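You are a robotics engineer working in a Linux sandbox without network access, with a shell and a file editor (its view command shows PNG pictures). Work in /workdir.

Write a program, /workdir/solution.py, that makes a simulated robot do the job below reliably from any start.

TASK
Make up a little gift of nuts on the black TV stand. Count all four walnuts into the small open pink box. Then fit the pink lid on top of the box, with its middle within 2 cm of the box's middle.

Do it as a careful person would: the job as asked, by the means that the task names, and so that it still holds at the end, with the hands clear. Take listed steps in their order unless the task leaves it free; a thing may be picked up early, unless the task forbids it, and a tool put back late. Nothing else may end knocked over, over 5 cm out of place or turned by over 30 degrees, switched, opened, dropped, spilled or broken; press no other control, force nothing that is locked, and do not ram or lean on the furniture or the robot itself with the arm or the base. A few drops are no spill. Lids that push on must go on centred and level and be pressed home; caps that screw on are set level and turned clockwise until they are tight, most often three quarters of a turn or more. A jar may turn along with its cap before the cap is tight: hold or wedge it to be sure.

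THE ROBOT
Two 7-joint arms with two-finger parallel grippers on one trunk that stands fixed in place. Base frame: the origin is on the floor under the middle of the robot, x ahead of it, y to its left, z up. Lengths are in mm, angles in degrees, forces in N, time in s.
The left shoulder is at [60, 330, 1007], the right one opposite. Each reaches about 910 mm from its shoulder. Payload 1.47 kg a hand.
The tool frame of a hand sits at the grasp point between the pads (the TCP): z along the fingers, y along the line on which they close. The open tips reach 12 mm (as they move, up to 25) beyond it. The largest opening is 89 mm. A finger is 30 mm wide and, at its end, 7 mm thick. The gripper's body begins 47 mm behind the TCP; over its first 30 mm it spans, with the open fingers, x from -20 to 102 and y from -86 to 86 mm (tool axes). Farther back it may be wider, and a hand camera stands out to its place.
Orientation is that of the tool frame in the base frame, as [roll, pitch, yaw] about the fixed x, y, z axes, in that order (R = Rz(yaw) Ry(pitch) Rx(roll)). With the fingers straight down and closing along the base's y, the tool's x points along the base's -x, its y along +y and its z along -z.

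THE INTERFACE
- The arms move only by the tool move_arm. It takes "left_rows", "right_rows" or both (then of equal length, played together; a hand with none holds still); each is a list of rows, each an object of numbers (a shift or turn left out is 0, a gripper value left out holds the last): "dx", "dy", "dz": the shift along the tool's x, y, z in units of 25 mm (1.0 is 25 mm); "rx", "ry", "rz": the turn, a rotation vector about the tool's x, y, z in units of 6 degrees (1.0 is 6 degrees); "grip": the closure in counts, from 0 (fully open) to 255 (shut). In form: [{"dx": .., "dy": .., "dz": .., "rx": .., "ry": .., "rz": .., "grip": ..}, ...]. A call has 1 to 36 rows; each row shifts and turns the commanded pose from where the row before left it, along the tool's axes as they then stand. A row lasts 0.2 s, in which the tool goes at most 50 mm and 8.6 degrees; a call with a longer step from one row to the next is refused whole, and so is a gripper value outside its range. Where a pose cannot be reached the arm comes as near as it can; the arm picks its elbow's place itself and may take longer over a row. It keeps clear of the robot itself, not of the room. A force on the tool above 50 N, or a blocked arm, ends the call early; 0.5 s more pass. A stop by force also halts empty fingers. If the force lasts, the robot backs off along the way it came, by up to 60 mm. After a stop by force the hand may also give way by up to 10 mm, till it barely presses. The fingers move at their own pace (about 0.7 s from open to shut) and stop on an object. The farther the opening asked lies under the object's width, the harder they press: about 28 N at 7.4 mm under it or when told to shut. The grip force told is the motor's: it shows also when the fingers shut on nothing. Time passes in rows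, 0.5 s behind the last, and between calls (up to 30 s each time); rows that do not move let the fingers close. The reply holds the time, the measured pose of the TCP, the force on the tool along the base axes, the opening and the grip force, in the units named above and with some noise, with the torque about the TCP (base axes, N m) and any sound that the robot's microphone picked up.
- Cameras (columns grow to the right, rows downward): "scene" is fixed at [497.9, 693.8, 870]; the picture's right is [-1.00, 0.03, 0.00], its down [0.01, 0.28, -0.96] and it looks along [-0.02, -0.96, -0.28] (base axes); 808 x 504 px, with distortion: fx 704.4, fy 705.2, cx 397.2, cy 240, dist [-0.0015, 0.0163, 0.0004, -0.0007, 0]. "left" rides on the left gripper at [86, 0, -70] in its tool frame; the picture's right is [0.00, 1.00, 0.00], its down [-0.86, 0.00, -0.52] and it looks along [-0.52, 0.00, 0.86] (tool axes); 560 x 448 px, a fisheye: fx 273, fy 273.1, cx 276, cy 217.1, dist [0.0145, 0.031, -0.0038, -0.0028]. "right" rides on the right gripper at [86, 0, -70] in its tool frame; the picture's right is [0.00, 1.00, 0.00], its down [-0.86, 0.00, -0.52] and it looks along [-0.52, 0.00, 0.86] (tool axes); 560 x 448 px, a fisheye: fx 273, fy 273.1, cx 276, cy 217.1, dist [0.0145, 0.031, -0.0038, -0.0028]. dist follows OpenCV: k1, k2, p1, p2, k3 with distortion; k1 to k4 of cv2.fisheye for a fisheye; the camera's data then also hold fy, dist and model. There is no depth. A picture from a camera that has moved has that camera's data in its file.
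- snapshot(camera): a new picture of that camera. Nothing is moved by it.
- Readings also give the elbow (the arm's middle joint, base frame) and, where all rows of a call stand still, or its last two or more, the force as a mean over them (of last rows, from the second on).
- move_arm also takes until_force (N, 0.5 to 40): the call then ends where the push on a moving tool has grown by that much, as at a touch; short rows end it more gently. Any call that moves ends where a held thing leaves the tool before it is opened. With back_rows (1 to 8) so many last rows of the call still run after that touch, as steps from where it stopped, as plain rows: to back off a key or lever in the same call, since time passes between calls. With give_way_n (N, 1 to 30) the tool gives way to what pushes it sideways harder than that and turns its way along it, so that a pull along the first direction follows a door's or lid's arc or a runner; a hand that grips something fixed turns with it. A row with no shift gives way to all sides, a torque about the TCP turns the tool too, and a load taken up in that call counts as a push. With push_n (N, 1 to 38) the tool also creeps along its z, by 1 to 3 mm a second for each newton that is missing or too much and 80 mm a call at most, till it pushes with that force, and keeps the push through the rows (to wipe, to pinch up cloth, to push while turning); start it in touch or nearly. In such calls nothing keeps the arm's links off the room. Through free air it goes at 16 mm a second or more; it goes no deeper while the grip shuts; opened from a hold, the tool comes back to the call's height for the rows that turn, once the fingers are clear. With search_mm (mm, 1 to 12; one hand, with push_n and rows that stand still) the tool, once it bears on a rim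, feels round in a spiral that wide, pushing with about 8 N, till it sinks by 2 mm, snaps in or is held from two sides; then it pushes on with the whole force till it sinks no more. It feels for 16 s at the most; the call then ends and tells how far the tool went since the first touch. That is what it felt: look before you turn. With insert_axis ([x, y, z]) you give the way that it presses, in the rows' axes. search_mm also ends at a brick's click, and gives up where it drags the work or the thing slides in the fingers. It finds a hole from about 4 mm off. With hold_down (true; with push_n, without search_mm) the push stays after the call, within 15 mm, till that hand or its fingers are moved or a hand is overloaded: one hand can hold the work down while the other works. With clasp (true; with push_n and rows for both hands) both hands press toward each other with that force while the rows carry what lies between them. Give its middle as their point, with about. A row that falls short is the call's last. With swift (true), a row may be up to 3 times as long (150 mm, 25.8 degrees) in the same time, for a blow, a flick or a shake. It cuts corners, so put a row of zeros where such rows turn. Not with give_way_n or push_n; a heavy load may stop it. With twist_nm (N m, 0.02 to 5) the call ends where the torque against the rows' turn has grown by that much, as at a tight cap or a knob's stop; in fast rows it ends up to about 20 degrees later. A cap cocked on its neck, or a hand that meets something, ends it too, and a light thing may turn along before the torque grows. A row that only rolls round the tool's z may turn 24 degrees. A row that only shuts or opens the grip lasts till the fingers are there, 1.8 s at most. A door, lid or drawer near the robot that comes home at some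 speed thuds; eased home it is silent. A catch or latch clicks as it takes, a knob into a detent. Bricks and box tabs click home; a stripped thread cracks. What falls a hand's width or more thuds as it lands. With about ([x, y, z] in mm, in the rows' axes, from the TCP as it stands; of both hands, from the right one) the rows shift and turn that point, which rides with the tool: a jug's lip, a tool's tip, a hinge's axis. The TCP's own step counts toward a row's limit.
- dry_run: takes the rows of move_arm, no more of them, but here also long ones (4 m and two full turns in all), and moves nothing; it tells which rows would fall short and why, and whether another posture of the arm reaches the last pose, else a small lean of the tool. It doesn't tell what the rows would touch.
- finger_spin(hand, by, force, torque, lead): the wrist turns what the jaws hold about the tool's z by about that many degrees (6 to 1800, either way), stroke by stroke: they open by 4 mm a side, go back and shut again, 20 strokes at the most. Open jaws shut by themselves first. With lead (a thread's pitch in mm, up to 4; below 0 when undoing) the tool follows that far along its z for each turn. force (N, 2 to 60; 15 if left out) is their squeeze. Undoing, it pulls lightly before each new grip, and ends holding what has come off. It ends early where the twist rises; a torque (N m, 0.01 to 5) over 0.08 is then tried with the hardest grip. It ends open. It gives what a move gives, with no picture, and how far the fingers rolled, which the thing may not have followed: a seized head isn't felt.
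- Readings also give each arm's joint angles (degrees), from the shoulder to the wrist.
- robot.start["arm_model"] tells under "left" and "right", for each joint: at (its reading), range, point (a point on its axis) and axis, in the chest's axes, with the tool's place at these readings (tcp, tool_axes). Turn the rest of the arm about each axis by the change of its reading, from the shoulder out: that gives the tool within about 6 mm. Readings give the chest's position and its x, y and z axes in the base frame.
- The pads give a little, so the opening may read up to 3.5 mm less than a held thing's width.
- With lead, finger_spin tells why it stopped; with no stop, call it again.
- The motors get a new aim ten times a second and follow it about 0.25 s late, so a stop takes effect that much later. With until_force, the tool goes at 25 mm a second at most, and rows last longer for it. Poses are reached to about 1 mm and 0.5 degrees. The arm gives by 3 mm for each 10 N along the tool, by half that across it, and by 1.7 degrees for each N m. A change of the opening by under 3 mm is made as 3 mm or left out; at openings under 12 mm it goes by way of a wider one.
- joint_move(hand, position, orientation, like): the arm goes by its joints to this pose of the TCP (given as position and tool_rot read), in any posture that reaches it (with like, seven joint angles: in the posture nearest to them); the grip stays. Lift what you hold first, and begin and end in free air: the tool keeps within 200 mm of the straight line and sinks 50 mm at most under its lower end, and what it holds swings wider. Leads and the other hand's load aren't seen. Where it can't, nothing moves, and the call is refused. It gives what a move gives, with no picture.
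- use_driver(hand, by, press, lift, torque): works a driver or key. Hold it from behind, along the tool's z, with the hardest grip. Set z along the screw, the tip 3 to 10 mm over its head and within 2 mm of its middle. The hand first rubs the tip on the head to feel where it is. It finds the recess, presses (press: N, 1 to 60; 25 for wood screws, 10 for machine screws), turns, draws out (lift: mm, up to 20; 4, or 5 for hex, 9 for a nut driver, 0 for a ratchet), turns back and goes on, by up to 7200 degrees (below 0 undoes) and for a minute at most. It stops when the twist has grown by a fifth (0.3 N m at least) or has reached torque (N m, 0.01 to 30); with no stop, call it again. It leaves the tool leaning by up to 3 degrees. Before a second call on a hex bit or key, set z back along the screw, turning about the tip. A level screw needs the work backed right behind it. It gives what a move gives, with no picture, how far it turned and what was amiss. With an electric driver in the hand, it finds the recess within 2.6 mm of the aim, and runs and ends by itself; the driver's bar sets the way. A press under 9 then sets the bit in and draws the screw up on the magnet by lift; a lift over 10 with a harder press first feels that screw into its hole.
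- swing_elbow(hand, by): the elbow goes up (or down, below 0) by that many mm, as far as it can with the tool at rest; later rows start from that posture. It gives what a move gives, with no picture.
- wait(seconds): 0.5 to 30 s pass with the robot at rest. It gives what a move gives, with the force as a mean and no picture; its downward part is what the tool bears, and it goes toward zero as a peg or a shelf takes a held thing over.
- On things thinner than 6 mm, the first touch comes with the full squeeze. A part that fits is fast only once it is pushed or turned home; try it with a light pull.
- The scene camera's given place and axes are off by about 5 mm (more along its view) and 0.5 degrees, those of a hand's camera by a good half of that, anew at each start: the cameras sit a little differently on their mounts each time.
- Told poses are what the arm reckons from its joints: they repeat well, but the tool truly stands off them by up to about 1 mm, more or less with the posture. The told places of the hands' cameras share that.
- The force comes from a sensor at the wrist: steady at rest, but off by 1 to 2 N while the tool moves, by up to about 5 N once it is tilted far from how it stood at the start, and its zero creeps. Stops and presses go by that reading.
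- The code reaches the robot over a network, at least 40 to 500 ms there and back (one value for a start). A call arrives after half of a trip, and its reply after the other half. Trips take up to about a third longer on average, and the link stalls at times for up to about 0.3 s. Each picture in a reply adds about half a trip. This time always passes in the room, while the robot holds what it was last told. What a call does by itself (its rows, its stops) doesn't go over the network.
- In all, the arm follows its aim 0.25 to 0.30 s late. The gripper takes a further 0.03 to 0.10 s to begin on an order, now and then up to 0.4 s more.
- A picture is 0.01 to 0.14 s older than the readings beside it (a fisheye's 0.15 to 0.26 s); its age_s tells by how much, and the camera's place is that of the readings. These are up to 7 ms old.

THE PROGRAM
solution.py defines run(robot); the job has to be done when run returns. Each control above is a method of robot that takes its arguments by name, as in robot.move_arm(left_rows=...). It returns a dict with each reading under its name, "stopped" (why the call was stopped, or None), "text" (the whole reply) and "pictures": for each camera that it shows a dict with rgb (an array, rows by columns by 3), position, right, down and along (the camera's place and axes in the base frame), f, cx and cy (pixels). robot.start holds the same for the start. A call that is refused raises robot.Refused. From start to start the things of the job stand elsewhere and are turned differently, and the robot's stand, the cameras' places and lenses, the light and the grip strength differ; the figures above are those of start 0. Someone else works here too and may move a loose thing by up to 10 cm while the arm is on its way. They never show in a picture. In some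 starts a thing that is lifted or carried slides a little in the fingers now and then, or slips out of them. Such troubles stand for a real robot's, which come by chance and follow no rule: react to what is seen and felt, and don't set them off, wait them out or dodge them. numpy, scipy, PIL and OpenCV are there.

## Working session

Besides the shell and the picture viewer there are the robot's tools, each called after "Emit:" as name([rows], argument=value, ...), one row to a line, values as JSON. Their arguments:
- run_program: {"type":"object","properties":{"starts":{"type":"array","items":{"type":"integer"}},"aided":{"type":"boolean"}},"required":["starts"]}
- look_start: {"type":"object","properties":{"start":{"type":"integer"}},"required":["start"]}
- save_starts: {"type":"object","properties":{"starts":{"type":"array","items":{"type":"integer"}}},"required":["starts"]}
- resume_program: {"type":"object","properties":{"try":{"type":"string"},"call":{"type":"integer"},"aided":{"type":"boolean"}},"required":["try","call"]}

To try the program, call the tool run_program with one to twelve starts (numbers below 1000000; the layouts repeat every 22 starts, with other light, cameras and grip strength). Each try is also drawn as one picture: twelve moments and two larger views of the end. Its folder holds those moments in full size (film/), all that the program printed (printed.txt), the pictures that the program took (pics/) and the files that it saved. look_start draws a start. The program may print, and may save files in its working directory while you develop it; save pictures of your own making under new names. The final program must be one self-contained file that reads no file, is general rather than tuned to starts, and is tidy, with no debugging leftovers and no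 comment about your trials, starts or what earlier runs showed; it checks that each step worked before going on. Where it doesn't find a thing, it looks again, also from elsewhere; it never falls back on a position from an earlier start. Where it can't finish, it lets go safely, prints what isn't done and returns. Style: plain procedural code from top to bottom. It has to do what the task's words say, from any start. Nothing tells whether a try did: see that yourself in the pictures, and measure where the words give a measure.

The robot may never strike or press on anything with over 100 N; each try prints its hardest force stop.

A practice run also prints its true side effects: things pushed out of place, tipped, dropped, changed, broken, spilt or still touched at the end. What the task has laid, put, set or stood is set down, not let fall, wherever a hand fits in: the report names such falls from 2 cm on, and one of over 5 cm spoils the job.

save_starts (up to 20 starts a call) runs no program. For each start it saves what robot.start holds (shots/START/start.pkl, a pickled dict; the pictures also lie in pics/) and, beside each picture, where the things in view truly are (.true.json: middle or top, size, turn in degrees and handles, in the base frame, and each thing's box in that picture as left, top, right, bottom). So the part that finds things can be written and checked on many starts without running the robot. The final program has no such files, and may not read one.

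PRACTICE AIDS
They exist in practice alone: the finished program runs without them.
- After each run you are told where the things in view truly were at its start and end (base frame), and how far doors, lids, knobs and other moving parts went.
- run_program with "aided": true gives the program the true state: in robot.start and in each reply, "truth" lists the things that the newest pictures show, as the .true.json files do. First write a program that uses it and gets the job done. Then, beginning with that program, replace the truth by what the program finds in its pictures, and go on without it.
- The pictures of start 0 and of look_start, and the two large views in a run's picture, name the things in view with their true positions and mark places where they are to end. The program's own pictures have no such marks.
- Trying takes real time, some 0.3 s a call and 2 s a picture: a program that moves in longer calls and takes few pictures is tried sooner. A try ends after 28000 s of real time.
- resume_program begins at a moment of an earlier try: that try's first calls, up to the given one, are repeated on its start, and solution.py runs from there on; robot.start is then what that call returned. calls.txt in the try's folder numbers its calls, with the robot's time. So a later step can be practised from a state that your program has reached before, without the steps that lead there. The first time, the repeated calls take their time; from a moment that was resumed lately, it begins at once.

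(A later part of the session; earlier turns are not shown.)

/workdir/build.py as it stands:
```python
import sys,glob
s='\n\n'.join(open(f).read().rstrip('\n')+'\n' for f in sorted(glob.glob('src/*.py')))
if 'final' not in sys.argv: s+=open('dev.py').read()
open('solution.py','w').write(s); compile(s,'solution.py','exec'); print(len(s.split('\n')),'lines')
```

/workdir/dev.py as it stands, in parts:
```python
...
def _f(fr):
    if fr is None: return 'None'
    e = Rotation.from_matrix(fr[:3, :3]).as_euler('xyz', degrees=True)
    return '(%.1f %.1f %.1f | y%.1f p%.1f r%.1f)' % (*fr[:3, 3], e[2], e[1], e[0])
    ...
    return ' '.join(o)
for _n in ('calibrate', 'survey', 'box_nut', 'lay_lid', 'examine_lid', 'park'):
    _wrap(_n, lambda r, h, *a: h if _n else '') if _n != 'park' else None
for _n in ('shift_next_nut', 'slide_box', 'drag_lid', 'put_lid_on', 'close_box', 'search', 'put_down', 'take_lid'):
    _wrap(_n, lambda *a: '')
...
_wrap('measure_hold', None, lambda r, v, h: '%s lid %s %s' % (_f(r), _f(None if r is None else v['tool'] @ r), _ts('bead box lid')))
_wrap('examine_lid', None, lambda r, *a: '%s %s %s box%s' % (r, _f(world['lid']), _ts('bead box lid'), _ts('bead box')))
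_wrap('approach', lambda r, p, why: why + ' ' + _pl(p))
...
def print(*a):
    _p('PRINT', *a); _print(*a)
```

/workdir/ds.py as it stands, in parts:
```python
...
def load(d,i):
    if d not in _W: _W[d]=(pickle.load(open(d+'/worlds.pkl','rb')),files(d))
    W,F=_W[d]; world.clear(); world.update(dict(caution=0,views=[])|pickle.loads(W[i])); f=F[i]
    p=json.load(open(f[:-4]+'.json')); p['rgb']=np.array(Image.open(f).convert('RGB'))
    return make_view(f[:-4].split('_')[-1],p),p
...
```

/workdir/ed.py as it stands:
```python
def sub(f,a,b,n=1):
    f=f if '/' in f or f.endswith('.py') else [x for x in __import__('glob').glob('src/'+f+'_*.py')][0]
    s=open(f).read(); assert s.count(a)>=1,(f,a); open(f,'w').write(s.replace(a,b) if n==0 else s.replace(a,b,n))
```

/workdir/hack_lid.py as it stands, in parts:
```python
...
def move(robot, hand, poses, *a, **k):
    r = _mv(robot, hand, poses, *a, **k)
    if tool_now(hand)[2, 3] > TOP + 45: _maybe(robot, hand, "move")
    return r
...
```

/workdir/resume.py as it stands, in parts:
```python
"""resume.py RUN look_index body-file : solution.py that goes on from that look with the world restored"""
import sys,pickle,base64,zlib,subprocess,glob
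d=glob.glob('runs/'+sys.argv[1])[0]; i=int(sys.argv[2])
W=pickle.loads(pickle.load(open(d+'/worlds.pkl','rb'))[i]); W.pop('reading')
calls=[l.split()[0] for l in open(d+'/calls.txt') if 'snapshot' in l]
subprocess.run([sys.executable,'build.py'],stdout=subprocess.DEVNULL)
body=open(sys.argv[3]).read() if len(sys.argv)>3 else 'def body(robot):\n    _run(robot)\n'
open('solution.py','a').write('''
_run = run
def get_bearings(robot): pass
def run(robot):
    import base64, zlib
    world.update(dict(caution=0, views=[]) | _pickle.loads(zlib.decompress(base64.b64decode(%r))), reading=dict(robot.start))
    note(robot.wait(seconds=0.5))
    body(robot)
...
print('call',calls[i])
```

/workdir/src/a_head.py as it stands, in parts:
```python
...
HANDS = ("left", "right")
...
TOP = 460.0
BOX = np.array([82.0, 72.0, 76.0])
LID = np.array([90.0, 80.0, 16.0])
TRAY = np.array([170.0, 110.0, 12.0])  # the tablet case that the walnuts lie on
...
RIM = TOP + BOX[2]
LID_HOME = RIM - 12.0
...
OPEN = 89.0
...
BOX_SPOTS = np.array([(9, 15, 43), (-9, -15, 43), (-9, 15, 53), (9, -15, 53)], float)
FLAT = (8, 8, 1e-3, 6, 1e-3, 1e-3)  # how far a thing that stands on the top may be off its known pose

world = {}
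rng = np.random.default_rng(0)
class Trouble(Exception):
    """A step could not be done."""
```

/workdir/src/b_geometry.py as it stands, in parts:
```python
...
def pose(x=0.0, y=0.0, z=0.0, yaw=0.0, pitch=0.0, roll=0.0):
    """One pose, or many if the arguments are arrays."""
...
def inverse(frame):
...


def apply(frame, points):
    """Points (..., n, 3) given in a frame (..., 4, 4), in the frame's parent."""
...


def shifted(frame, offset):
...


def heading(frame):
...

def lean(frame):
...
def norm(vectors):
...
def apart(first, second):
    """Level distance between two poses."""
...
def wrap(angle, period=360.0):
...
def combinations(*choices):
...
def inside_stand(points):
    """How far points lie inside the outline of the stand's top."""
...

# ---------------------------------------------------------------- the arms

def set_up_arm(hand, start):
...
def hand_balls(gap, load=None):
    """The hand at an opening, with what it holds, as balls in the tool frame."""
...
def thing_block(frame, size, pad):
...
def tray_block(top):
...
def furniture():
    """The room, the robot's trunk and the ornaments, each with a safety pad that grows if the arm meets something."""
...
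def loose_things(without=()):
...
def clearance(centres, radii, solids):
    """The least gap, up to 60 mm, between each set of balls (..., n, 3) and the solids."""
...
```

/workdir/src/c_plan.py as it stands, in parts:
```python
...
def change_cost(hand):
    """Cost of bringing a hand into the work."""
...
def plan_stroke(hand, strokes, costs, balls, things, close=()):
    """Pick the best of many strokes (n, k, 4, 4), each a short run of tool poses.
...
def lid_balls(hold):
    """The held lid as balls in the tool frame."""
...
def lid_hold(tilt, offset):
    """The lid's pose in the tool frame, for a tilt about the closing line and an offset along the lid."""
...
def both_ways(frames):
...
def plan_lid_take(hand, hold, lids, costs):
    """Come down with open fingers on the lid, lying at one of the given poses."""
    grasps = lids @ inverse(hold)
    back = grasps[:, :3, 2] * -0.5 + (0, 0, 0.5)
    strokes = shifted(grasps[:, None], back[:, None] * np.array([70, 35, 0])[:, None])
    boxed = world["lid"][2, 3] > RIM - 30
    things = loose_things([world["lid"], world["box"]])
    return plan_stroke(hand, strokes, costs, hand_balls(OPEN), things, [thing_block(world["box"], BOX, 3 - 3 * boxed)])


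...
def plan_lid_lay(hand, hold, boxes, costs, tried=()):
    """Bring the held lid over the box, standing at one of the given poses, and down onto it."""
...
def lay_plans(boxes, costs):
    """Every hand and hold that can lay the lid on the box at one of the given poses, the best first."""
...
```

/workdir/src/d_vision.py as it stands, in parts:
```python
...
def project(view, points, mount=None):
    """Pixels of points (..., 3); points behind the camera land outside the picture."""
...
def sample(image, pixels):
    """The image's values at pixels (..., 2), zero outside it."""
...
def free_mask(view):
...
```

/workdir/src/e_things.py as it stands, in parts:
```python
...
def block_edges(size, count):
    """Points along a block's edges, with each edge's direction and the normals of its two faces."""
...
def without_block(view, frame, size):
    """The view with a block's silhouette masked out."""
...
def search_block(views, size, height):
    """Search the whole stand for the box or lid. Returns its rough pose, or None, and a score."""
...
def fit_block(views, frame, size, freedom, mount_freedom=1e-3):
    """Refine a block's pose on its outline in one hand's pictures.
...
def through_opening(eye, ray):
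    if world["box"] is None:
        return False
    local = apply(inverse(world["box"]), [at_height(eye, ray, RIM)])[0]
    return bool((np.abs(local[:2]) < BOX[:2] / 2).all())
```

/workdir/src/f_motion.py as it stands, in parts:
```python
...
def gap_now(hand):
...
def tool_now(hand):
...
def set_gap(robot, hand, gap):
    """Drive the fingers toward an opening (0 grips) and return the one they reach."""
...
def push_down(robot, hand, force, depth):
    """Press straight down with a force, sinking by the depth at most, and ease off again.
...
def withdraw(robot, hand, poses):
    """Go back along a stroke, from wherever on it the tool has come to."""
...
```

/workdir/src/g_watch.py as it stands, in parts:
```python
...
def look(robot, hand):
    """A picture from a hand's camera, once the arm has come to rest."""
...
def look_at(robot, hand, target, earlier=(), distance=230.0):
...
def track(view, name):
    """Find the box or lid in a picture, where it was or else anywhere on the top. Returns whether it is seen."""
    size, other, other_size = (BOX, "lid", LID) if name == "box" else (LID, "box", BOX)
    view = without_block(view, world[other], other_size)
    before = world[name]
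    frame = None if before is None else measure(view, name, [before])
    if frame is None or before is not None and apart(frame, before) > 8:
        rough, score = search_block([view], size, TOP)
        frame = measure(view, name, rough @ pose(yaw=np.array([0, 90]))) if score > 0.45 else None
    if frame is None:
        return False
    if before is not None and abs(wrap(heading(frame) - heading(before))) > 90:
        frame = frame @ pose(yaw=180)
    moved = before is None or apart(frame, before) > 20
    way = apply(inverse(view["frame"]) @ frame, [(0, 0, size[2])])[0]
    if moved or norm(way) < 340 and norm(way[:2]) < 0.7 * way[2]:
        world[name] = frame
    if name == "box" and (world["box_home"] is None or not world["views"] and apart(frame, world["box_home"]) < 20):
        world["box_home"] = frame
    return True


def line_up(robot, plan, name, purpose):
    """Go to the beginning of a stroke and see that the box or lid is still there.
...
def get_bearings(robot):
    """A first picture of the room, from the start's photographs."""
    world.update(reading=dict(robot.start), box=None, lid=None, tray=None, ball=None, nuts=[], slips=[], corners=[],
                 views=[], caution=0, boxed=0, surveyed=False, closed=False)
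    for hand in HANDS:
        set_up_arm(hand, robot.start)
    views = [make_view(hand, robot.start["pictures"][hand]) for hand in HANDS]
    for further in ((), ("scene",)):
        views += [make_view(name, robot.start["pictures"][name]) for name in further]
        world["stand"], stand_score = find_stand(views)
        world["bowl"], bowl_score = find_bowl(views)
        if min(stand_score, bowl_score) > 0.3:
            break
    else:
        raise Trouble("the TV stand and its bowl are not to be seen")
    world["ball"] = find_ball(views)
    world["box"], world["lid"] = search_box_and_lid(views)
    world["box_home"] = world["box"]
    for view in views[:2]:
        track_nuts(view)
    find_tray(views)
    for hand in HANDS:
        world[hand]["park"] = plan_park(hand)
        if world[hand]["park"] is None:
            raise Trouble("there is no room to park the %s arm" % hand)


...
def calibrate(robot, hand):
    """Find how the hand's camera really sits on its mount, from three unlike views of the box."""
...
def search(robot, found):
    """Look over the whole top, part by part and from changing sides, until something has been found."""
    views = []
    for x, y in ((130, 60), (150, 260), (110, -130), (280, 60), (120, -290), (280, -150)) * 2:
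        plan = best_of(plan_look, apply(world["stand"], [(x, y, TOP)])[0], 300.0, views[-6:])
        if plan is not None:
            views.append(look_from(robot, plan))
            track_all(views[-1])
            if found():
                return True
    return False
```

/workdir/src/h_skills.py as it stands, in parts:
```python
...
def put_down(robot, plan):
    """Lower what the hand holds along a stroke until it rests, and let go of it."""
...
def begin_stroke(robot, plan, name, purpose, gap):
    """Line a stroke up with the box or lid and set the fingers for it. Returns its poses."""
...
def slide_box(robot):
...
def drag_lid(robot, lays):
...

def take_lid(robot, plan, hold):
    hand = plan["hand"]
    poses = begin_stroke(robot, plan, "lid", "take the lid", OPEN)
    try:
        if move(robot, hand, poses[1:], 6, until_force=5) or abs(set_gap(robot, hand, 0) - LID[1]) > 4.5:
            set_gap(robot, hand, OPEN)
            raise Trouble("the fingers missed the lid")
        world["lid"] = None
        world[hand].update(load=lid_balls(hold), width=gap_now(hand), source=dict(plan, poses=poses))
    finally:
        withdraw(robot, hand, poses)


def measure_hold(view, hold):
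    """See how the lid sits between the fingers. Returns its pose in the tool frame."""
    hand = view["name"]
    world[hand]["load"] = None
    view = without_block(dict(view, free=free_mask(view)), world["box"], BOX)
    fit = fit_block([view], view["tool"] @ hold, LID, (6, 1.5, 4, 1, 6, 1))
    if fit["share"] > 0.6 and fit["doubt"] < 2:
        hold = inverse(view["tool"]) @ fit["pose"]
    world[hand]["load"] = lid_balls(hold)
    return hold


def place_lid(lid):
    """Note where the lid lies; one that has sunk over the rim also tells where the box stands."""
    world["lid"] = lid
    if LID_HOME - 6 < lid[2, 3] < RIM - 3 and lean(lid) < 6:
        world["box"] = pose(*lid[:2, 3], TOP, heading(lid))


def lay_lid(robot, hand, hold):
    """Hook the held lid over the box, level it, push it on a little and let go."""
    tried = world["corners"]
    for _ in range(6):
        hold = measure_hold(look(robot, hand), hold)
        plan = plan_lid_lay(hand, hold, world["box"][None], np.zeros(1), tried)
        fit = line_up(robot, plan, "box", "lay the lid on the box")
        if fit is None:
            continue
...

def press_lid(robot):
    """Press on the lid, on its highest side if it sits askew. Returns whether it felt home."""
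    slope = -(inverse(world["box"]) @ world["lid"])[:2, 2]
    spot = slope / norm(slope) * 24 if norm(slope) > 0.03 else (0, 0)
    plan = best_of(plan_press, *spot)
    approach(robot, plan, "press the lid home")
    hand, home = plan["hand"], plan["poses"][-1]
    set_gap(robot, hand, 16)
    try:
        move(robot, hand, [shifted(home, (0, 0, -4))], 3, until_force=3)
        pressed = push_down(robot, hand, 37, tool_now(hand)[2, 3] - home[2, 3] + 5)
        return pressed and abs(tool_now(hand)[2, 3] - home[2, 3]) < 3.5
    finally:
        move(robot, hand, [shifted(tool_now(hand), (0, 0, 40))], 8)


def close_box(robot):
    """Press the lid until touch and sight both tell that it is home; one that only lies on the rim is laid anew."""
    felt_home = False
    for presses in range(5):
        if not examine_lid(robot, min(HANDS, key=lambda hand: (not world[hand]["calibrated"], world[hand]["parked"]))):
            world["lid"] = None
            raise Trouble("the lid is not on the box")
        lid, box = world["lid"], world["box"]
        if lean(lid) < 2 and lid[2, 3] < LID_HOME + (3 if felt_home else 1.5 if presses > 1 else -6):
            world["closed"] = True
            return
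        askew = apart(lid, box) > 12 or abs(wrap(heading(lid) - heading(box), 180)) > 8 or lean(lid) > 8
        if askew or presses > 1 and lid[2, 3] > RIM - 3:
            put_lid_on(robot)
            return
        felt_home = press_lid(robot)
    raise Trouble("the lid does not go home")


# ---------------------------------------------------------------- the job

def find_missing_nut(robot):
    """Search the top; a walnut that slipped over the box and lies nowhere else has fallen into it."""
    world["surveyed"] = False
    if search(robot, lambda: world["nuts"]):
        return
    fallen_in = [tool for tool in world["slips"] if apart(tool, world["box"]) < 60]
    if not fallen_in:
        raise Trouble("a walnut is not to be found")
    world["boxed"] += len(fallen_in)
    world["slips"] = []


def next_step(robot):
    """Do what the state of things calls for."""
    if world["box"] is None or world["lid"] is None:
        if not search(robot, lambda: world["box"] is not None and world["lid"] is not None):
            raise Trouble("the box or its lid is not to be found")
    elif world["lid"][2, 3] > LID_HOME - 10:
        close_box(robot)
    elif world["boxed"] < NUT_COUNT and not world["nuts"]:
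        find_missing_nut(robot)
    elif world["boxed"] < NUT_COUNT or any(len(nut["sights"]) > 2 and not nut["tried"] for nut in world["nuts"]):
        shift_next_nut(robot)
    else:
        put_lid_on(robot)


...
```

```bash
cd /workdir && cat > t32.py <<'E'
from ds import *
def hollow(view, frame):
    points, _, first, second = block_edges(LID, 10)
    top = points[:, 2] > LID[2] - 1
    inward = -(first + second)[top] * (1, 1, 0)
    lines = points[top, None] * (0.8,0.8,1)*0 + points[top, None] + inward[:, None] * np.arange(1, 12.1, 0.5)[:, None]
    pixels = project(view, apply(frame, lines.reshape(-1,3))).reshape(len(lines),-1,2)
    light = np.log(sample(view["rgb"][..., 0], pixels) + 8)
    shown = sample(view["free"], pixels).min(1) > 0.5
    dip = (np.maximum.accumulate(light, 1) - light).max(1)
    side = inward @ (1, 2, 0)
    vals=[np.median(dip[(side == s)&shown]) for s in set(side) if ((side==s)&shown).sum()>4]
    return sorted(vals)[::-1]
out=[]
for d in sorted(glob.glob('runs/01[347]_*')+glob.glob('runs/024_*')):
    try: W=pickle.load(open(d+'/worlds.pkl','rb'))
    except: continue
    for i in range(len(W)-1):
        if not W[i] or not W[i+1]: continue
        w=pickle.loads(W[i]); w2=pickle.loads(W[i+1])
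        T=[t for t in w['reading'].get('truth',[]) if t['name']=='bead box lid']
        L=w2['lid'] if w2['lid'] is not None else w['lid']
        if not T or L is None or norm(L[:3,3]+(0,0,8)-T[0]['centre'])>4: continue
        up=T[0]['tilt']>90
        if not up and rng.random()<0.6: continue
        try: v,p=load(d,i)
        except Exception as e: continue
        way=apply(inverse(v['frame'])@L,[(0,0,16)])[0]
        if norm(way)>260 or norm(way[:2])>0.7*way[2]: continue
        f=fit_block([v],L,LID,FLAT)
        if f['share']<0.45: continue
        h=hollow(v,f['pose'])
        if len(h)>1: out.append((up,h[0],h[1],d[5:],i,norm(way)))
pickle.dump(out,open('/tmp/o.pkl','wb'))
for up in (False,True):
    a=np.array([o[1:3] for o in out if o[0]==up]); print(up,len(a)); print(np.percentile(a,[0,5,25,50,75,95,99,100],axis=0).T*100)
print(sorted([o for o in out if not o[0]],key=lambda o:-o[1])[:6]); print(sorted([o for o in out if o[0]],key=lambda o:o[1])[:6])
E
timeout 550 python t32.py
```

```text
False 90
[[0.1 0.5 1.7 2.3 3.6 5.3 7.6 7.9]
 [0.  0.2 0.9 1.6 2.2 3.1 3.5 4. ]]
True 151
[[ 58.5  62.8  77.1  85.7  92.7 123.1 129.3 129.8]
 [ 25.5  34.7  49.   62.8  72.2  77.3  81.3  82.8]]
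[(False, np.float32(0.07858038), np.float32(0.030531645), '013_start14', 42, np.float64(167.66932726385159)), (False, np.float32(0.07558489), np.float32(0.029531002), '013_start4', 30, np.float64(166.74799903398184)), (False, np.float32(0.058908463), np.float32(0.0023636818), '013_start18', 27, np.float64(181.24279037183737)), (False, np.float32(0.057397127), np.float32(0.03241682), '014_start109', 34, np.float64(165.48574035819348)), (False, np.float32(0.05515337), np.float32(0.027415752), '013_start20', 30, np.float64(167.34620896033726)), (False, np.float32(0.050638676), np.float32(0.020191908), '017_start148', 47, np.float64(164.4887452620603))]
[(True, np.float32(0.5852399), np.float32(0.5752654), '024_start17', 181, np.float64(168.86805638432656)), (True, np.float32(0.5976534), np.float32(0.25458312), '024_start17', 23, np.float64(235.02620460217275)), (True, np.float32(0.6007507), np.float32(0.524724), '024_start17', 149, np.float64(166.29739568618746)), (True, np.float32(0.6064601), np.float32(0.46378803), '024_start17', 14, np.float64(234.82601217707813)), (True, np.float32(0.60790086), np.float32(0.46780252), '024_start17', 139, np.float64(167.66046536476222)), (True, np.float32(0.6123638), np.float32(0.57942724), '024_start17', 173, np.float64(167.60140876097714))]
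```

```bash
cd /workdir && cp -r src src_bak_ctx4 && cat > /tmp/e.py <<'E'
import sys; sys.path.insert(0,'/workdir')
from ed import sub
sub('e','''def nut_rays(view):''','''def shows_hollow(view, lid):
    """Whether the lid lies upside down: then the light drops sharply just inside its edges."""
    points, _, first, second = block_edges(LID, 10)
    top = points[:, 2] > LID[2] - 1
    lines = points[top, None] - ((first + second)[top] * (1, 1, 0))[:, None] * np.arange(1, 12.1, 0.5)[:, None]
    pixels = project(view, apply(lid, lines))
    light = np.log(sample(view["rgb"][..., 0], pixels) + 8)
    drops = (np.maximum.accumulate(light, 1) - light).max(1) * (sample(view["free"], pixels).min(1) > 0.5)
    return bool(np.percentile(drops, 70) > 0.2)


def nut_rays(view):''')
E
python /tmp/e.py && cat > t32.py <<'E'
from ds import *
import inspect
from multiprocessing import Pool
exec(open('src/e_things.py').read().replace('return bool(np.percentile(drops, 70) > 0.2)','return np.percentile(drops, 70)'))
def one(d):
    out=[]
    try: W=pickle.load(open(d+'/worlds.pkl','rb'))
    except: return out
    for i in range(len(W)-1):
        if not W[i] or not W[i+1]: continue
        w=pickle.loads(W[i]); w2=pickle.loads(W[i+1])
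        T=[t for t in w['reading'].get('truth',[]) if t['name']=='bead box lid']
        L=w2['lid'] if w2['lid'] is not None else w['lid']
        if not T or L is None or norm(L[:3,3]+(0,0,8)-T[0]['centre'])>5: continue
        up=T[0]['tilt']>90
        try: v,p=load(d,i)
        except Exception as e: continue
        way=apply(inverse(v['frame'])@L,[(0,0,16)])[0]
        if norm(way)>340 or norm(way[:2])>0.7*way[2]: continue
        if L[2,3]<500: v=without_block(v,world['box'],BOX)
        f=fit_block([v],L,LID,FLAT)
        if f['share']<0.45: continue
        out.append((up,float(shows_hollow(v,f['pose'])),d[5:],i,int(norm(way))))
    return out
with Pool(4) as P: out=sum(P.map(one,sorted(glob.glob('runs/01[1-7]_*')+glob.glob('runs/024_*'))),[])
for up in (False,True):
    a=np.array([o[1] for o in out if o[0]==up]); print(up,len(a),np.percentile(a,[0,5,25,50,75,95,99,100])*100)
print(sorted([o for o in out if not o[0]],key=lambda o:-o[1])[:5]); print(sorted([o for o in out if o[0]],key=lambda o:o[1])[:5])
E
nproc; timeout 550 python t32.py
```

```text
2
False 532 [0.  0.1 0.8 1.4 2.2 3.5 4.1 5.4]
True 155 [ 31.1  56.6  63.7  74.6  81.   96.5 104.8 106.2]
[(False, 0.05432566627860069, '012_start7', 35, 165), (False, 0.04603090137243271, '013_start14', 42, 167), (False, 0.04550118371844292, '014_start109', 34, 165), (False, 0.0436219647526741, '013_start14', 37, 172), (False, 0.04316987842321396, '013_start20', 29, 165)]
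[(True, 0.31067872047424316, '024_start5', 9, 270), (True, 0.4463294446468353, '024_start14', 15, 282), (True, 0.4840840995311737, '024_start17', 34, 167), (True, 0.5235500931739807, '024_start17', 184, 166), (True, 0.5461731553077698, '024_start5', 42, 165)]
```

```bash
cd /workdir && cat > /tmp/e.py <<'E'
import sys; sys.path.insert(0,'/workdir')
from ed import sub
sub('e','np.percentile(drops, 70) > 0.2','np.percentile(drops, 70) > 0.17')

# ---- planning
sub('c','''    boxed = world["lid"][2, 3] > RIM - 30
    things = loose_things([world["lid"], world["box"]])
    return plan_stroke(hand, strokes, costs, hand_balls(OPEN), things, [thing_block(world["box"], BOX, 3 - 3 * boxed)])
''','''    close = [] if on_box(world["lid"]) else [thing_block(world["box"], BOX, 3), tray_block(TOP + TRAY[2])]
    return plan_stroke(hand, strokes, costs, hand_balls(OPEN), loose_things([world["lid"], world["box"]]), close)


def plan_lid_tip(hand, hold):
    """Stand the held lid on its edge at a free spot, leaning so far that it tips over onto its other face."""
    x, y, yaw, turn = combinations(np.arange(70, 300, 40), np.arange(-340, 341, 40), np.arange(0, 360, 20), (116, 110))
    flats = world["stand"] @ pose(x, y, TOP, yaw)
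    room = clearance(flats[:, None, :3, 3], 0, loose_things([world["lid"]]) + furniture() + [tray_block(RIM)])
    keep = (room >= 60) & (inside_stand(flats[:, :3, 3]) > 75)
    leaning = flats[keep] @ pose(-LID[0] / 2, pitch=turn[keep]) @ pose(-LID[0] / 2, 0, -LID[2])
    strokes = shifted(leaning[:, None] @ inverse(hold), np.array([(0, 0, 45), (0, 0, 8), (0, 0, 0)]))
    costs = 2 * (116 - turn[keep]) + 0.05 * apart(flats[keep], world["box"])
    things = loose_things([world["lid"]]) + [tray_block(TOP + TRAY[2])]
    plan = plan_stroke(hand, strokes, costs, hand_balls(OPEN, lid_balls(hold)), things)
    return plan and dict(plan, target=flats[keep][plan["index"]])
''')
sub('b','''# ---------------------------------------------------------------- the arms
''','''def on_box(lid):
    return lid[2, 3] > LID_HOME - 6


# ---------------------------------------------------------------- the arms
''')

# ---- watching
sub('g','''    view = without_block(view, world[other], other_size)
    before = world[name]
    frame =''','''    before = world[name]
    if name == "lid" and before is not None and on_box(before):
        fit = fit_block([view], before, LID, FLAT)
        if fit["share"] > 0.45 and fit["doubt"] < 2:
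            world["lid"] = fit["pose"]
            return True
    view = without_block(view, world[other], other_size)
    frame =''')
sub('g','''        world[name] = frame
    if name == "box"''','''        world[name] = frame
        if name == "lid":
            world["upturned"] = shows_hollow(view, frame)
    if name == "box"''')
sub('g','surveyed=False, closed=False)','surveyed=False, upturned=False, closed=False)')
sub('g','''            if found():''','''            if found(views[-1]):''')

# ---- skills
s=open('/workdir/src/h_skills.py').read()
a=s.index('def take_lid('); b=s.index('def press_lid(')
s=s[:a]+'''def take_lid(robot, plan, hold):
    hand, upturned = plan["hand"], world["upturned"]
    poses = begin_stroke(robot, plan, "lid", "take the lid", OPEN)
    if world["upturned"] != upturned:
        raise Trouble("the lid lies the other way up")
    try:
        if move(robot, hand, poses[1:], 6, until_force=5) or abs(set_gap(robot, hand, 0) - LID[1]) > 4.5:
            set_gap(robot, hand, OPEN)
            world["lid"] = None
            raise Trouble("the fingers missed the lid")
        world["lid"] = None
        world[hand].update(load=lid_balls(hold), width=gap_now(hand), source=dict(plan, poses=poses))
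    finally:
        withdraw(robot, hand, poses)


def measure_hold(view, hold):
    """See how the lid sits between the fingers. Returns its pose in the tool frame."""
    hand = view["name"]
    world[hand]["load"] = None
    view = without_block(dict(view, free=free_mask(view)), world["box"], BOX)
    fit = fit_block([view], view["tool"] @ hold, LID, (6, 1.5, 4, 1, 6, 1))
    if fit["share"] > 0.6 and fit["doubt"] < 2:
        hold = inverse(view["tool"]) @ fit["pose"]
    world[hand]["load"] = lid_balls(hold)
    return hold


def turn_lid_over(robot):
    """Take a lid that lies upside down from far aside, and tip it over."""
    options = []
    for hand in HANDS:
        for hold in (lid_hold(60, -26), lid_hold(53, -26)):
            take = plan_lid_take(hand, hold, both_ways(world["lid"]), np.zeros(2))
            tip = take and plan_lid_tip(hand, hold)
            if tip is not None:
                options.append((take["cost"] + tip["cost"] + change_cost(hand), take, hold))
    if not options:
        raise Trouble("no hand can turn the lid over")
    _, take, hold = min(options, key=lambda option: option[0])
    hand = take["hand"]
    if not world[hand]["calibrated"]:
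        calibrate(robot, hand)
        return
    take_lid(robot, take, hold)
    tip = plan_lid_tip(hand, measure_hold(look(robot, hand), hold))
    put_down(robot, tip)
    world.update(lid=tip["target"], upturned=False)


def place_lid(lid):
    """Note where the lid lies; one that has sunk over the rim also tells where the box stands."""
    world["lid"] = lid
    if on_box(lid) and lid[2, 3] < RIM - 3 and lean(lid) < 6:
        world["box"] = pose(*lid[:2, 3], TOP, heading(lid))


def lay_lid(robot, hand, hold):
    """Hook the held lid over the box, level it, push it on a little and let go."""
    tried = world["corners"]
    for _ in range(6):
        hold = measure_hold(look(robot, hand), hold)
        plan = plan_lid_lay(hand, hold, world["box"][None], np.zeros(1), tried)
        fit = line_up(robot, plan, "box", "lay the lid on the box")
        if fit is None:
            continue
        hold = measure_hold(look(robot, hand), hold)
        poses = fit @ plan["lids"] @ inverse(hold)
        tried.append(plan["index"] % 4)
        if not move(robot, hand, poses[1:3], 5, until_force=4) and not move(robot, hand, poses[3:4], 1.2, until_force=3):
            for goal in poses[4:6]:
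                move(robot, hand, [goal], 1.2, until_force=5)
            if push_down(robot, hand, 12, tool_now(hand)[2, 3] - poses[6, 2, 3] + 5):
                world[hand]["load"] = None
                place_lid(tool_now(hand) @ hold)
                set_gap(robot, hand, OPEN)
                move(robot, hand, [shifted(tool_now(hand), (0, 0, 28))], 8)
                return
        move(robot, hand, [shifted(tool_now(hand), (0, 0, 22)), poses[1], poses[0]], 6)
    raise Trouble("the lid does not go onto the box")


def put_lid_on(robot):
    """Bring the lid onto the box, or else do what must come first for that."""
    if len(world["corners"]) > 9:
        raise Trouble("the lid does not fit onto the box")
    lays = lay_plans(world["box"][None], np.zeros(1))
    takes = [(plan_lid_take(lay["hand"], lay["hold"], both_ways(world["lid"]), np.zeros(2)), lay) for lay in lays]
    takes = [(take["cost"] + lay["cost"] + change_cost(lay["hand"]), take, lay) for take, lay in takes if take]
    _, take, lay = min(takes, key=lambda option: option[0], default=(0, None, None))
    if take is None and on_box(world["lid"]):
        raise Trouble("the lid lies askew on the box and no hand can take it")
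    if not lays:
        slide_box(robot)
    elif take is None:
        drag_lid(robot, lays)
    elif not world[take["hand"]]["calibrated"]:
        calibrate(robot, take["hand"])
    else:
        take_lid(robot, take, lay["hold"])
        lay_lid(robot, take["hand"], lay["hold"])


def examine_lid(robot, guess):
    """Measure the lid in all six terms from two sides. Returns whether it lies near the guess, or level with it."""
    hand = min(HANDS, key=lambda hand: (not world[hand]["calibrated"], world[hand]["parked"]))
    views = []
    for _ in range(2):
        view = look_at(robot, hand, guess[:3, 3], views, 180)
        views.append(view if on_box(guess) else without_block(view, world["box"], BOX))
    fits = [fit_block(views, guess, LID, LOOSE)]
    if fits[0]["share"] < 0.75:
        rough, _ = search_block(views, LID, guess[2, 3])
        fits += [] if rough is None else [fit_block(views, rough @ pose(yaw=turn), LID, LOOSE) for turn in (0, 90)]
    fit = max(fits, key=lambda fit: fit["share"])
    if fit["share"] < 0.5 or fit["doubt"] > 2 or on_box(fit["pose"]) != on_box(guess):
        return False
    place_lid(fit["pose"])
    world["upturned"] = any(shows_hollow(view, fit["pose"]) for view in views)
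    return True


def find_lid(robot):
    """Look for the lid on the box, then all over the top, where it may lie flat or propped up on something."""
    def found(view):
        if world["lid"] is None:
            rough, _ = search_block([without_block(view, world["box"], BOX)], LID, TOP + 6)
            return rough is not None and examine_lid(robot, rough)
        return True

    if world["corners"] + world["slips"] and examine_lid(robot, world["box"] @ pose(z=BOX[2] - 4)):
        return
    if not search(robot, found):
        raise Trouble("the lid is not to be found")


'''+s[b:]
a=s.index('def close_box('); b=s.index('# ---------------------------------------------------------------- the job')
s=s[:a]+'''def close_box(robot):
    """Press the lid until touch and sight both tell that it is home; one that only lies on the rim is laid anew."""
    felt_home = False
    for presses in range(5):
        if not examine_lid(robot, world["lid"]):
            world["lid"] = None
            raise Trouble("the lid is not on the box")
        if world["upturned"]:
            raise Trouble("the lid lies upside down")
        lid, box = world["lid"], world["box"]
        raised = lid[2, 3] - LID_HOME
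        if lean(lid) < 2 and (felt_home and raised < 3 or presses > 1 and raised < 1.5):
            world["closed"] = True
            return
        askew = apart(lid, box) > 12 or abs(wrap(heading(lid) - heading(box), 180)) > 8 or lean(lid) > 7
        if askew or presses > 1 and lid[2, 3] > RIM - 3:
            put_lid_on(robot)
            return
        felt_home = press_lid(robot)
    raise Trouble("the lid does not go home")


'''+s[b:]
open('/workdir/src/h_skills.py','w').write(s)
sub('h','search(robot, lambda: world["nuts"])','search(robot, lambda view: world["nuts"])')
sub('h','''    if world["box"] is None or world["lid"] is None:
        if not search(robot, lambda: world["box"] is not None and world["lid"] is not None):
            raise Trouble("the box or its lid is not to be found")
    elif world["lid"][2, 3] > LID_HOME - 10:
        close_box(robot)
''','''    if world["box"] is None:
        if not search(robot, lambda view: world["box"] is not None):
            raise Trouble("the box is not to be found")
    elif world["lid"] is None:
        find_lid(robot)
    elif world["upturned"]:
        turn_lid_over(robot)
    elif on_box(world["lid"]):
        close_box(robot)
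''')
sub('a','''FLAT = (8, 8, 1e-3, 6, 1e-3, 1e-3)  # how far a thing that stands on the top may be off its known pose
''','''# How far a thing may be off its known pose, if it lies flat and if it may lean.
FLAT = (8, 8, 1e-3, 6, 1e-3, 1e-3)
LOOSE = (6, 6, 6, 5, 5, 5)
''')
sub('dev.py',"'lay_lid', 'examine_lid', 'park'):","'lay_lid', 'park'):")
sub('dev.py',"'put_down', 'take_lid'):","'put_down', 'take_lid', 'examine_lid', 'find_lid', 'turn_lid_over'):")
sub('dev.py',"'%s %s %s box%s' % (r, _f(world['lid'])","'%s %s up%d %s box%s' % (r, _f(world['lid']), world['upturned']")
sub('resume.py',"dict(caution=0, views=[])","dict(caution=0, views=[], upturned=False)")
sub('ds.py',"dict(caution=0,views=[])","dict(caution=0,views=[],upturned=False)")
E
python /tmp/e.py && python build.py && grep -n "lay_lid" -A70 runs/017_start150/log.txt | grep -v "plan_route\|approach" | cut -c1-190 | sed -n 8,50p
```

```text
1941 lines
175- 265.0       = fit_block 1 views share 1.00 worst 1.00 doubt 0.38 
176- 265.0     = measure_hold (3.6 -0.3 33.9 | y-0.2 p-36.5 r-179.5) lid (587.2 215.5 556.2 | y-53.3 p-0.1 r-0.0)  TRUE [587.0, 216.0, 564.0] y127.0 t0 
177- 269.1     = move False 4 want [598.5 189.6 572.9] at (598.9 190.8 572.8 | y-55.5 p-40.1 r-175.1) F [0.2, 0.0, -0.1] gap 80.0  
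178- 271.8     = move False 3 want [598.5 189.6 561.4] at (598.2 188.6 562.1 | y-55.8 p-40.5 r-175.4) F [0.2, -0.1, 0.1] gap 80.0  
179- 274.5     = move False 5 want [609.7 188.1 561.4] at (610.3 186.9 561.9 | y-56.1 p-40.7 r-175.5) F [-0.7, -0.2, 3.0] gap 80.0  
180- 276.3     = move True 5 want [612.3 187.6 557.6] at (612.0 188.6 561.2 | y-53.7 p-37.6 r-179.0) F [0.2, 0.5, 2.2] gap 80.0 stopped in row 5 (left hand): the force on the tool changed by
181- 276.3     > push_down 12 17.1
182- 277.6       = move False  want [612.  188.6 556.2] at (611.4 187.5 561.3 | y-53.8 p-37.6 r-179.1) F [-2.9, 0.1, 11.7] gap 80.0  
183- 278.6       = move False  want [612.  188.6 559.8] at (611.9 187.5 561.3 | y-53.8 p-37.6 r-179.0) F [-3.8, 0.0, 13.8] gap 80.0  
184- 279.7       = move False  want [611.2 185.3 567.9] at (610.7 186.6 561.4 | y-53.4 p-37.3 r-179.2) F [0.7, 0.5, 2.5] gap 80.0  
185- 279.7     = push_down True 
186- 280.9     = set_gap 89 -> 88.8 
187- 282.4     = move False  want [610.5 186.5 588.1] at (610.4 187.2 588.0 | y-53.4 p-37.3 r-179.2) F [0.2, 0.0, 0.2] gap 88.8  
188- 282.4 > close_box 
189- 282.4     > examine_lid left
192- 285.0       = look #29 (597.6 191.8 612.7 | y-40.1 p-30.1 r-179.9) 
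195- 292.1       = look #30 (576.3 199.7 611.1 | y40.2 p-14.9 r-179.9) 
196- 292.1       = fit_block 2 views share 0.88 worst 0.32 doubt 0.23 
197- 292.1   = examine_lid True (624.3 168.0 535.0 | y-53.9 p-8.4 r9.9)  TRUE [622.0, 169.0, 543.0] y126.0 t13 box TRUE [629.0, 171.0, 498.0] y130.0 t0 
198- 292.1   > put_lid_on 
199- 292.1     > take_lid 
202- 301.5       = look #31 (596.8 190.5 618.6 | y-62.2 p-44.7 r-166.2) 
203- 301.5       = track lid True (624.9 167.6 535.1 | y-53.8 p-8.5 r9.9) TRUE [622.0, 169.0, 543.0] y126.0 t13 
204- 302.7       = set_gap 89 -> 88.8 
205- 306.0       = move False 5 want [615.5 172.9 559. ] at (615.1 173.4 558.4 | y-62.2 p-44.7 r-166.2) F [0.3, 0.0, 0.3] gap 88.8  
206- 307.7       = set_gap 0 -> 80.0 
207- 309.7       = move False  want [597.  190.2 618.1] at (596.1 190.3 618.1 | y-62.2 p-44.7 r-166.2) F [0.3, 0.0, -0.1] gap 80.0  
208: 309.7     > lay_lid left
209- 310.9       = look #32 (596.1 190.3 617.6 | y-62.2 p-44.7 r-166.2) 
210- 310.9         = fit_block 1 views share 1.00 worst 1.00 doubt 0.21 
211- 310.9       = measure_hold (-10.0 -0.6 23.7 | y-0.5 p-37.3 r-179.8) lid (605.8 185.2 594.3 | y-53.4 p-8.2 r9.7)  TRUE [604.0, 186.0, 602.0] y127.0 t13 
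214- 313.6       = look #33 (583.6 218.5 581.1 | y-53.5 p-37.3 r180.0) 
215- 313.6       = track box False (620.7 170.1 460.0 | y127.0 p0.0 r-0.0) TRUE [629.0, 171.0, 498.0] y130.0 t0 
218- 320.0       = look #34 (525.1 205.0 650.6 | y-19.9 p-30.0 r179.8) 
219- 320.0       = track box True (629.6 169.6 460.0 | y129.1 p0.0 r0.0) TRUE [629.0, 171.0, 498.0] y130.0 t0 
220- 321.7       = look #35 (525.1 205.0 650.6 | y-19.9 p-30.0 r179.8) 
221- 321.7         = fit_block 1 views share 1.00 worst 1.00 doubt 0.22 
222- 321.7       = measure_hold (-12.1 -0.3 26.1 | y-0.3 p-39.4 r-180.0) lid (527.6 204.3 622.0 | y-19.8 p9.4 r-0.3)  TRUE [529.0, 205.0, 630.0] y160.0 t10 
225- 324.8       = look #36 (590.5 218.0 583.8 | y-51.2 p-39.2 r180.0) 
226- 324.8       = track box True (628.8 169.6 460.0 | y129.6 p0.0 r0.0) TRUE [629.0, 171.0, 498.0] y130.0 t0 
227- 326.4       = look #37 (590.5 218.0 583.8 | y-51.2 p-39.2 r180.0) 
228- 326.4         = fit_block 1 views share 1.00 worst 1.00 doubt 0.36 
229- 326.4       = measure_hold (-11.9 0.1 25.9 | y-0.3 p-39.7 r-179.9) lid (594.9 212.4 556.2 | y-51.0 p0.5 r-0.1)  TRUE [595.0, 213.0, 564.0] y129.0 t1 
```

```bash
cd /workdir && python resume.py 017_start139 36
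```

```text
call 212
```

Emit:
resume_program(try="017_start139", call=212, aided=true)

```text
start 139: the program ran to its end; ended at 446 s after 72 calls; force stops 0; side effects: none; picture: runs/025_start139/film.png
truly, at the start (base frame, mm): walnut middle [679.0, -155.0, 487.0], turned -135.0 degrees; bead box middle [488.0, 190.0, 498.0], turned 45.0 degrees; walnut middle [615.0, -148.0, 487.0], turned -135.0 degrees; walnut middle [651.0, -85.0, 487.0], turned -135.0 degrees; walnut middle [594.0, -71.0, 487.0], turned -135.0 degrees; bead box lid middle [721.0, 174.0, 468.0], turned 56.0 degrees; glass paperweight middle [674.0, -292.0, 491.0], turned -69.0 degrees; pedestal bowl middle [783.0, -235.0, 537.0], turned -69.0 degrees; old telephone handset middle [764.0, -381.0, 504.0], turned -57.0 degrees; tablet case middle [633.0, -110.0, 466.0], turned -61.0 degrees; slim telephone middle [764.0, -381.0, 475.0], turned -57.0 degrees
truly, at the end (base frame, mm): bead box middle [490.0, 201.0, 498.0], turned 47.0 degrees; bead box lid middle [492.0, 201.0, 532.0], turned 47.0 degrees
truly, parts that move: disc tray slides from 0 (shut) to 135 (open) mm: 0 at the start, 0 to 0 on the way, 0 at the end
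Done: the walnuts are in the box and the lid is pressed home.
```

```bash
cd /workdir && grep -v "plan_route\|approach\|= move" runs/025_start139/log.txt | cut -c1-170 | head -40; python build.py && cat hack_lid.py >> solution.py && echo "DROPS = 1" >> solution.py && python -c "compile(open('solution.py').read(),'s','exec')"
```

```text
 346.6 > close_box 
 346.6     > examine_lid 
 351.0       = look #0 (483.0 162.3 606.7 | y80.0 p-30.1 r179.8) 
 355.3       = look #1 (483.0 200.4 614.4 | y159.9 p-0.2 r180.0) 
 355.3       = fit_block 2 views share 0.88 worst 0.04 doubt 0.20 
 355.3   = examine_lid True (490.6 199.4 529.9 | y46.0 p-8.4 r0.4) up0  TRUE [490.0, 198.0, 538.0] y46.0 t9 box TRUE [491.0, 200.0, 498.0] y47.0 t0 
 355.3   > put_lid_on 
 355.3     > take_lid 
 363.0       = look #2 (485.2 193.6 617.9 | y46.1 p-8.2 r-179.7) 
 363.0       = track lid True (490.6 199.9 530.0 | y45.7 p-8.4 r0.5) TRUE [490.0, 198.0, 538.0] y46.0 t9 
 364.3       = set_gap 89 -> 88.9 
 369.4       = set_gap 0 -> 80.3 
 371.4     > lay_lid left
 372.5       = look #3 (485.8 193.7 618.3 | y46.0 p-8.3 r-179.7) 
 372.5         = fit_block 1 views share 0.85 worst 0.14 doubt 0.23 
 372.5       = measure_hold (-2.5 -0.2 20.5 | y-0.4 p0.1 r-179.8) lid (485.9 194.2 597.7 | y46.4 p-8.4 r0.5)  TRUE [486.0, 194.0, 606.0] y47.0 t8 
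 375.3       = look #4 (452.6 160.5 576.7 | y45.4 p0.1 r179.6) 
 375.3       = track box True (490.8 200.5 460.0 | y46.6 p-0.0 r0.0) TRUE [491.0, 200.0, 498.0] y47.0 t0 
 376.9       = look #5 (452.6 160.5 576.7 | y45.4 p0.1 r179.6) 
 376.9         = fit_block 1 views share 1.00 worst 1.00 doubt 0.21 
 376.9       = measure_hold (-3.2 -0.3 23.7 | y0.1 p1.4 r-179.8) lid (450.2 158.2 553.0 | y45.4 p-1.3 r-0.2)  TRUE [451.0, 158.0, 561.0] y46.0 t1 
 388.1       > push_down 12 13.8
 393.5       = push_down True 
 394.7       = set_gap 89 -> 88.9 
 396.2 > close_box 
 396.2     > examine_lid 
 402.1       = look #6 (434.7 180.9 617.7 | y20.0 p-14.9 r-179.8) 
 407.5       = look #7 (481.8 204.5 612.1 | y139.9 p0.0 r-179.9) 
 407.5       = fit_block 2 views share 0.86 worst 0.04 doubt 0.18 
 407.5   = examine_lid True (487.7 200.8 528.2 | y47.1 p0.3 r-0.5) up0  TRUE [488.0, 200.0, 536.0] y47.0 t0 box TRUE [487.0, 200.0, 498.0] y47.0 t0 
 407.5   > press_lid 
 410.6     = set_gap 16 -> 16.7 
 414.0     > push_down 37 9.2
 425.1     = push_down True 
 427.0   = press_lid True 
 427.0     > examine_lid 
 433.5       = set_gap 89 -> 88.9 
 434.7       = look #8 (481.3 165.1 604.8 | y79.8 p-30.0 r-179.8) 
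 439.0       = look #9 (481.9 203.2 612.0 | y159.9 p0.2 r179.8) 
 439.0       = fit_block 2 views share 0.88 worst 0.08 doubt 0.21 
1941 lines
```

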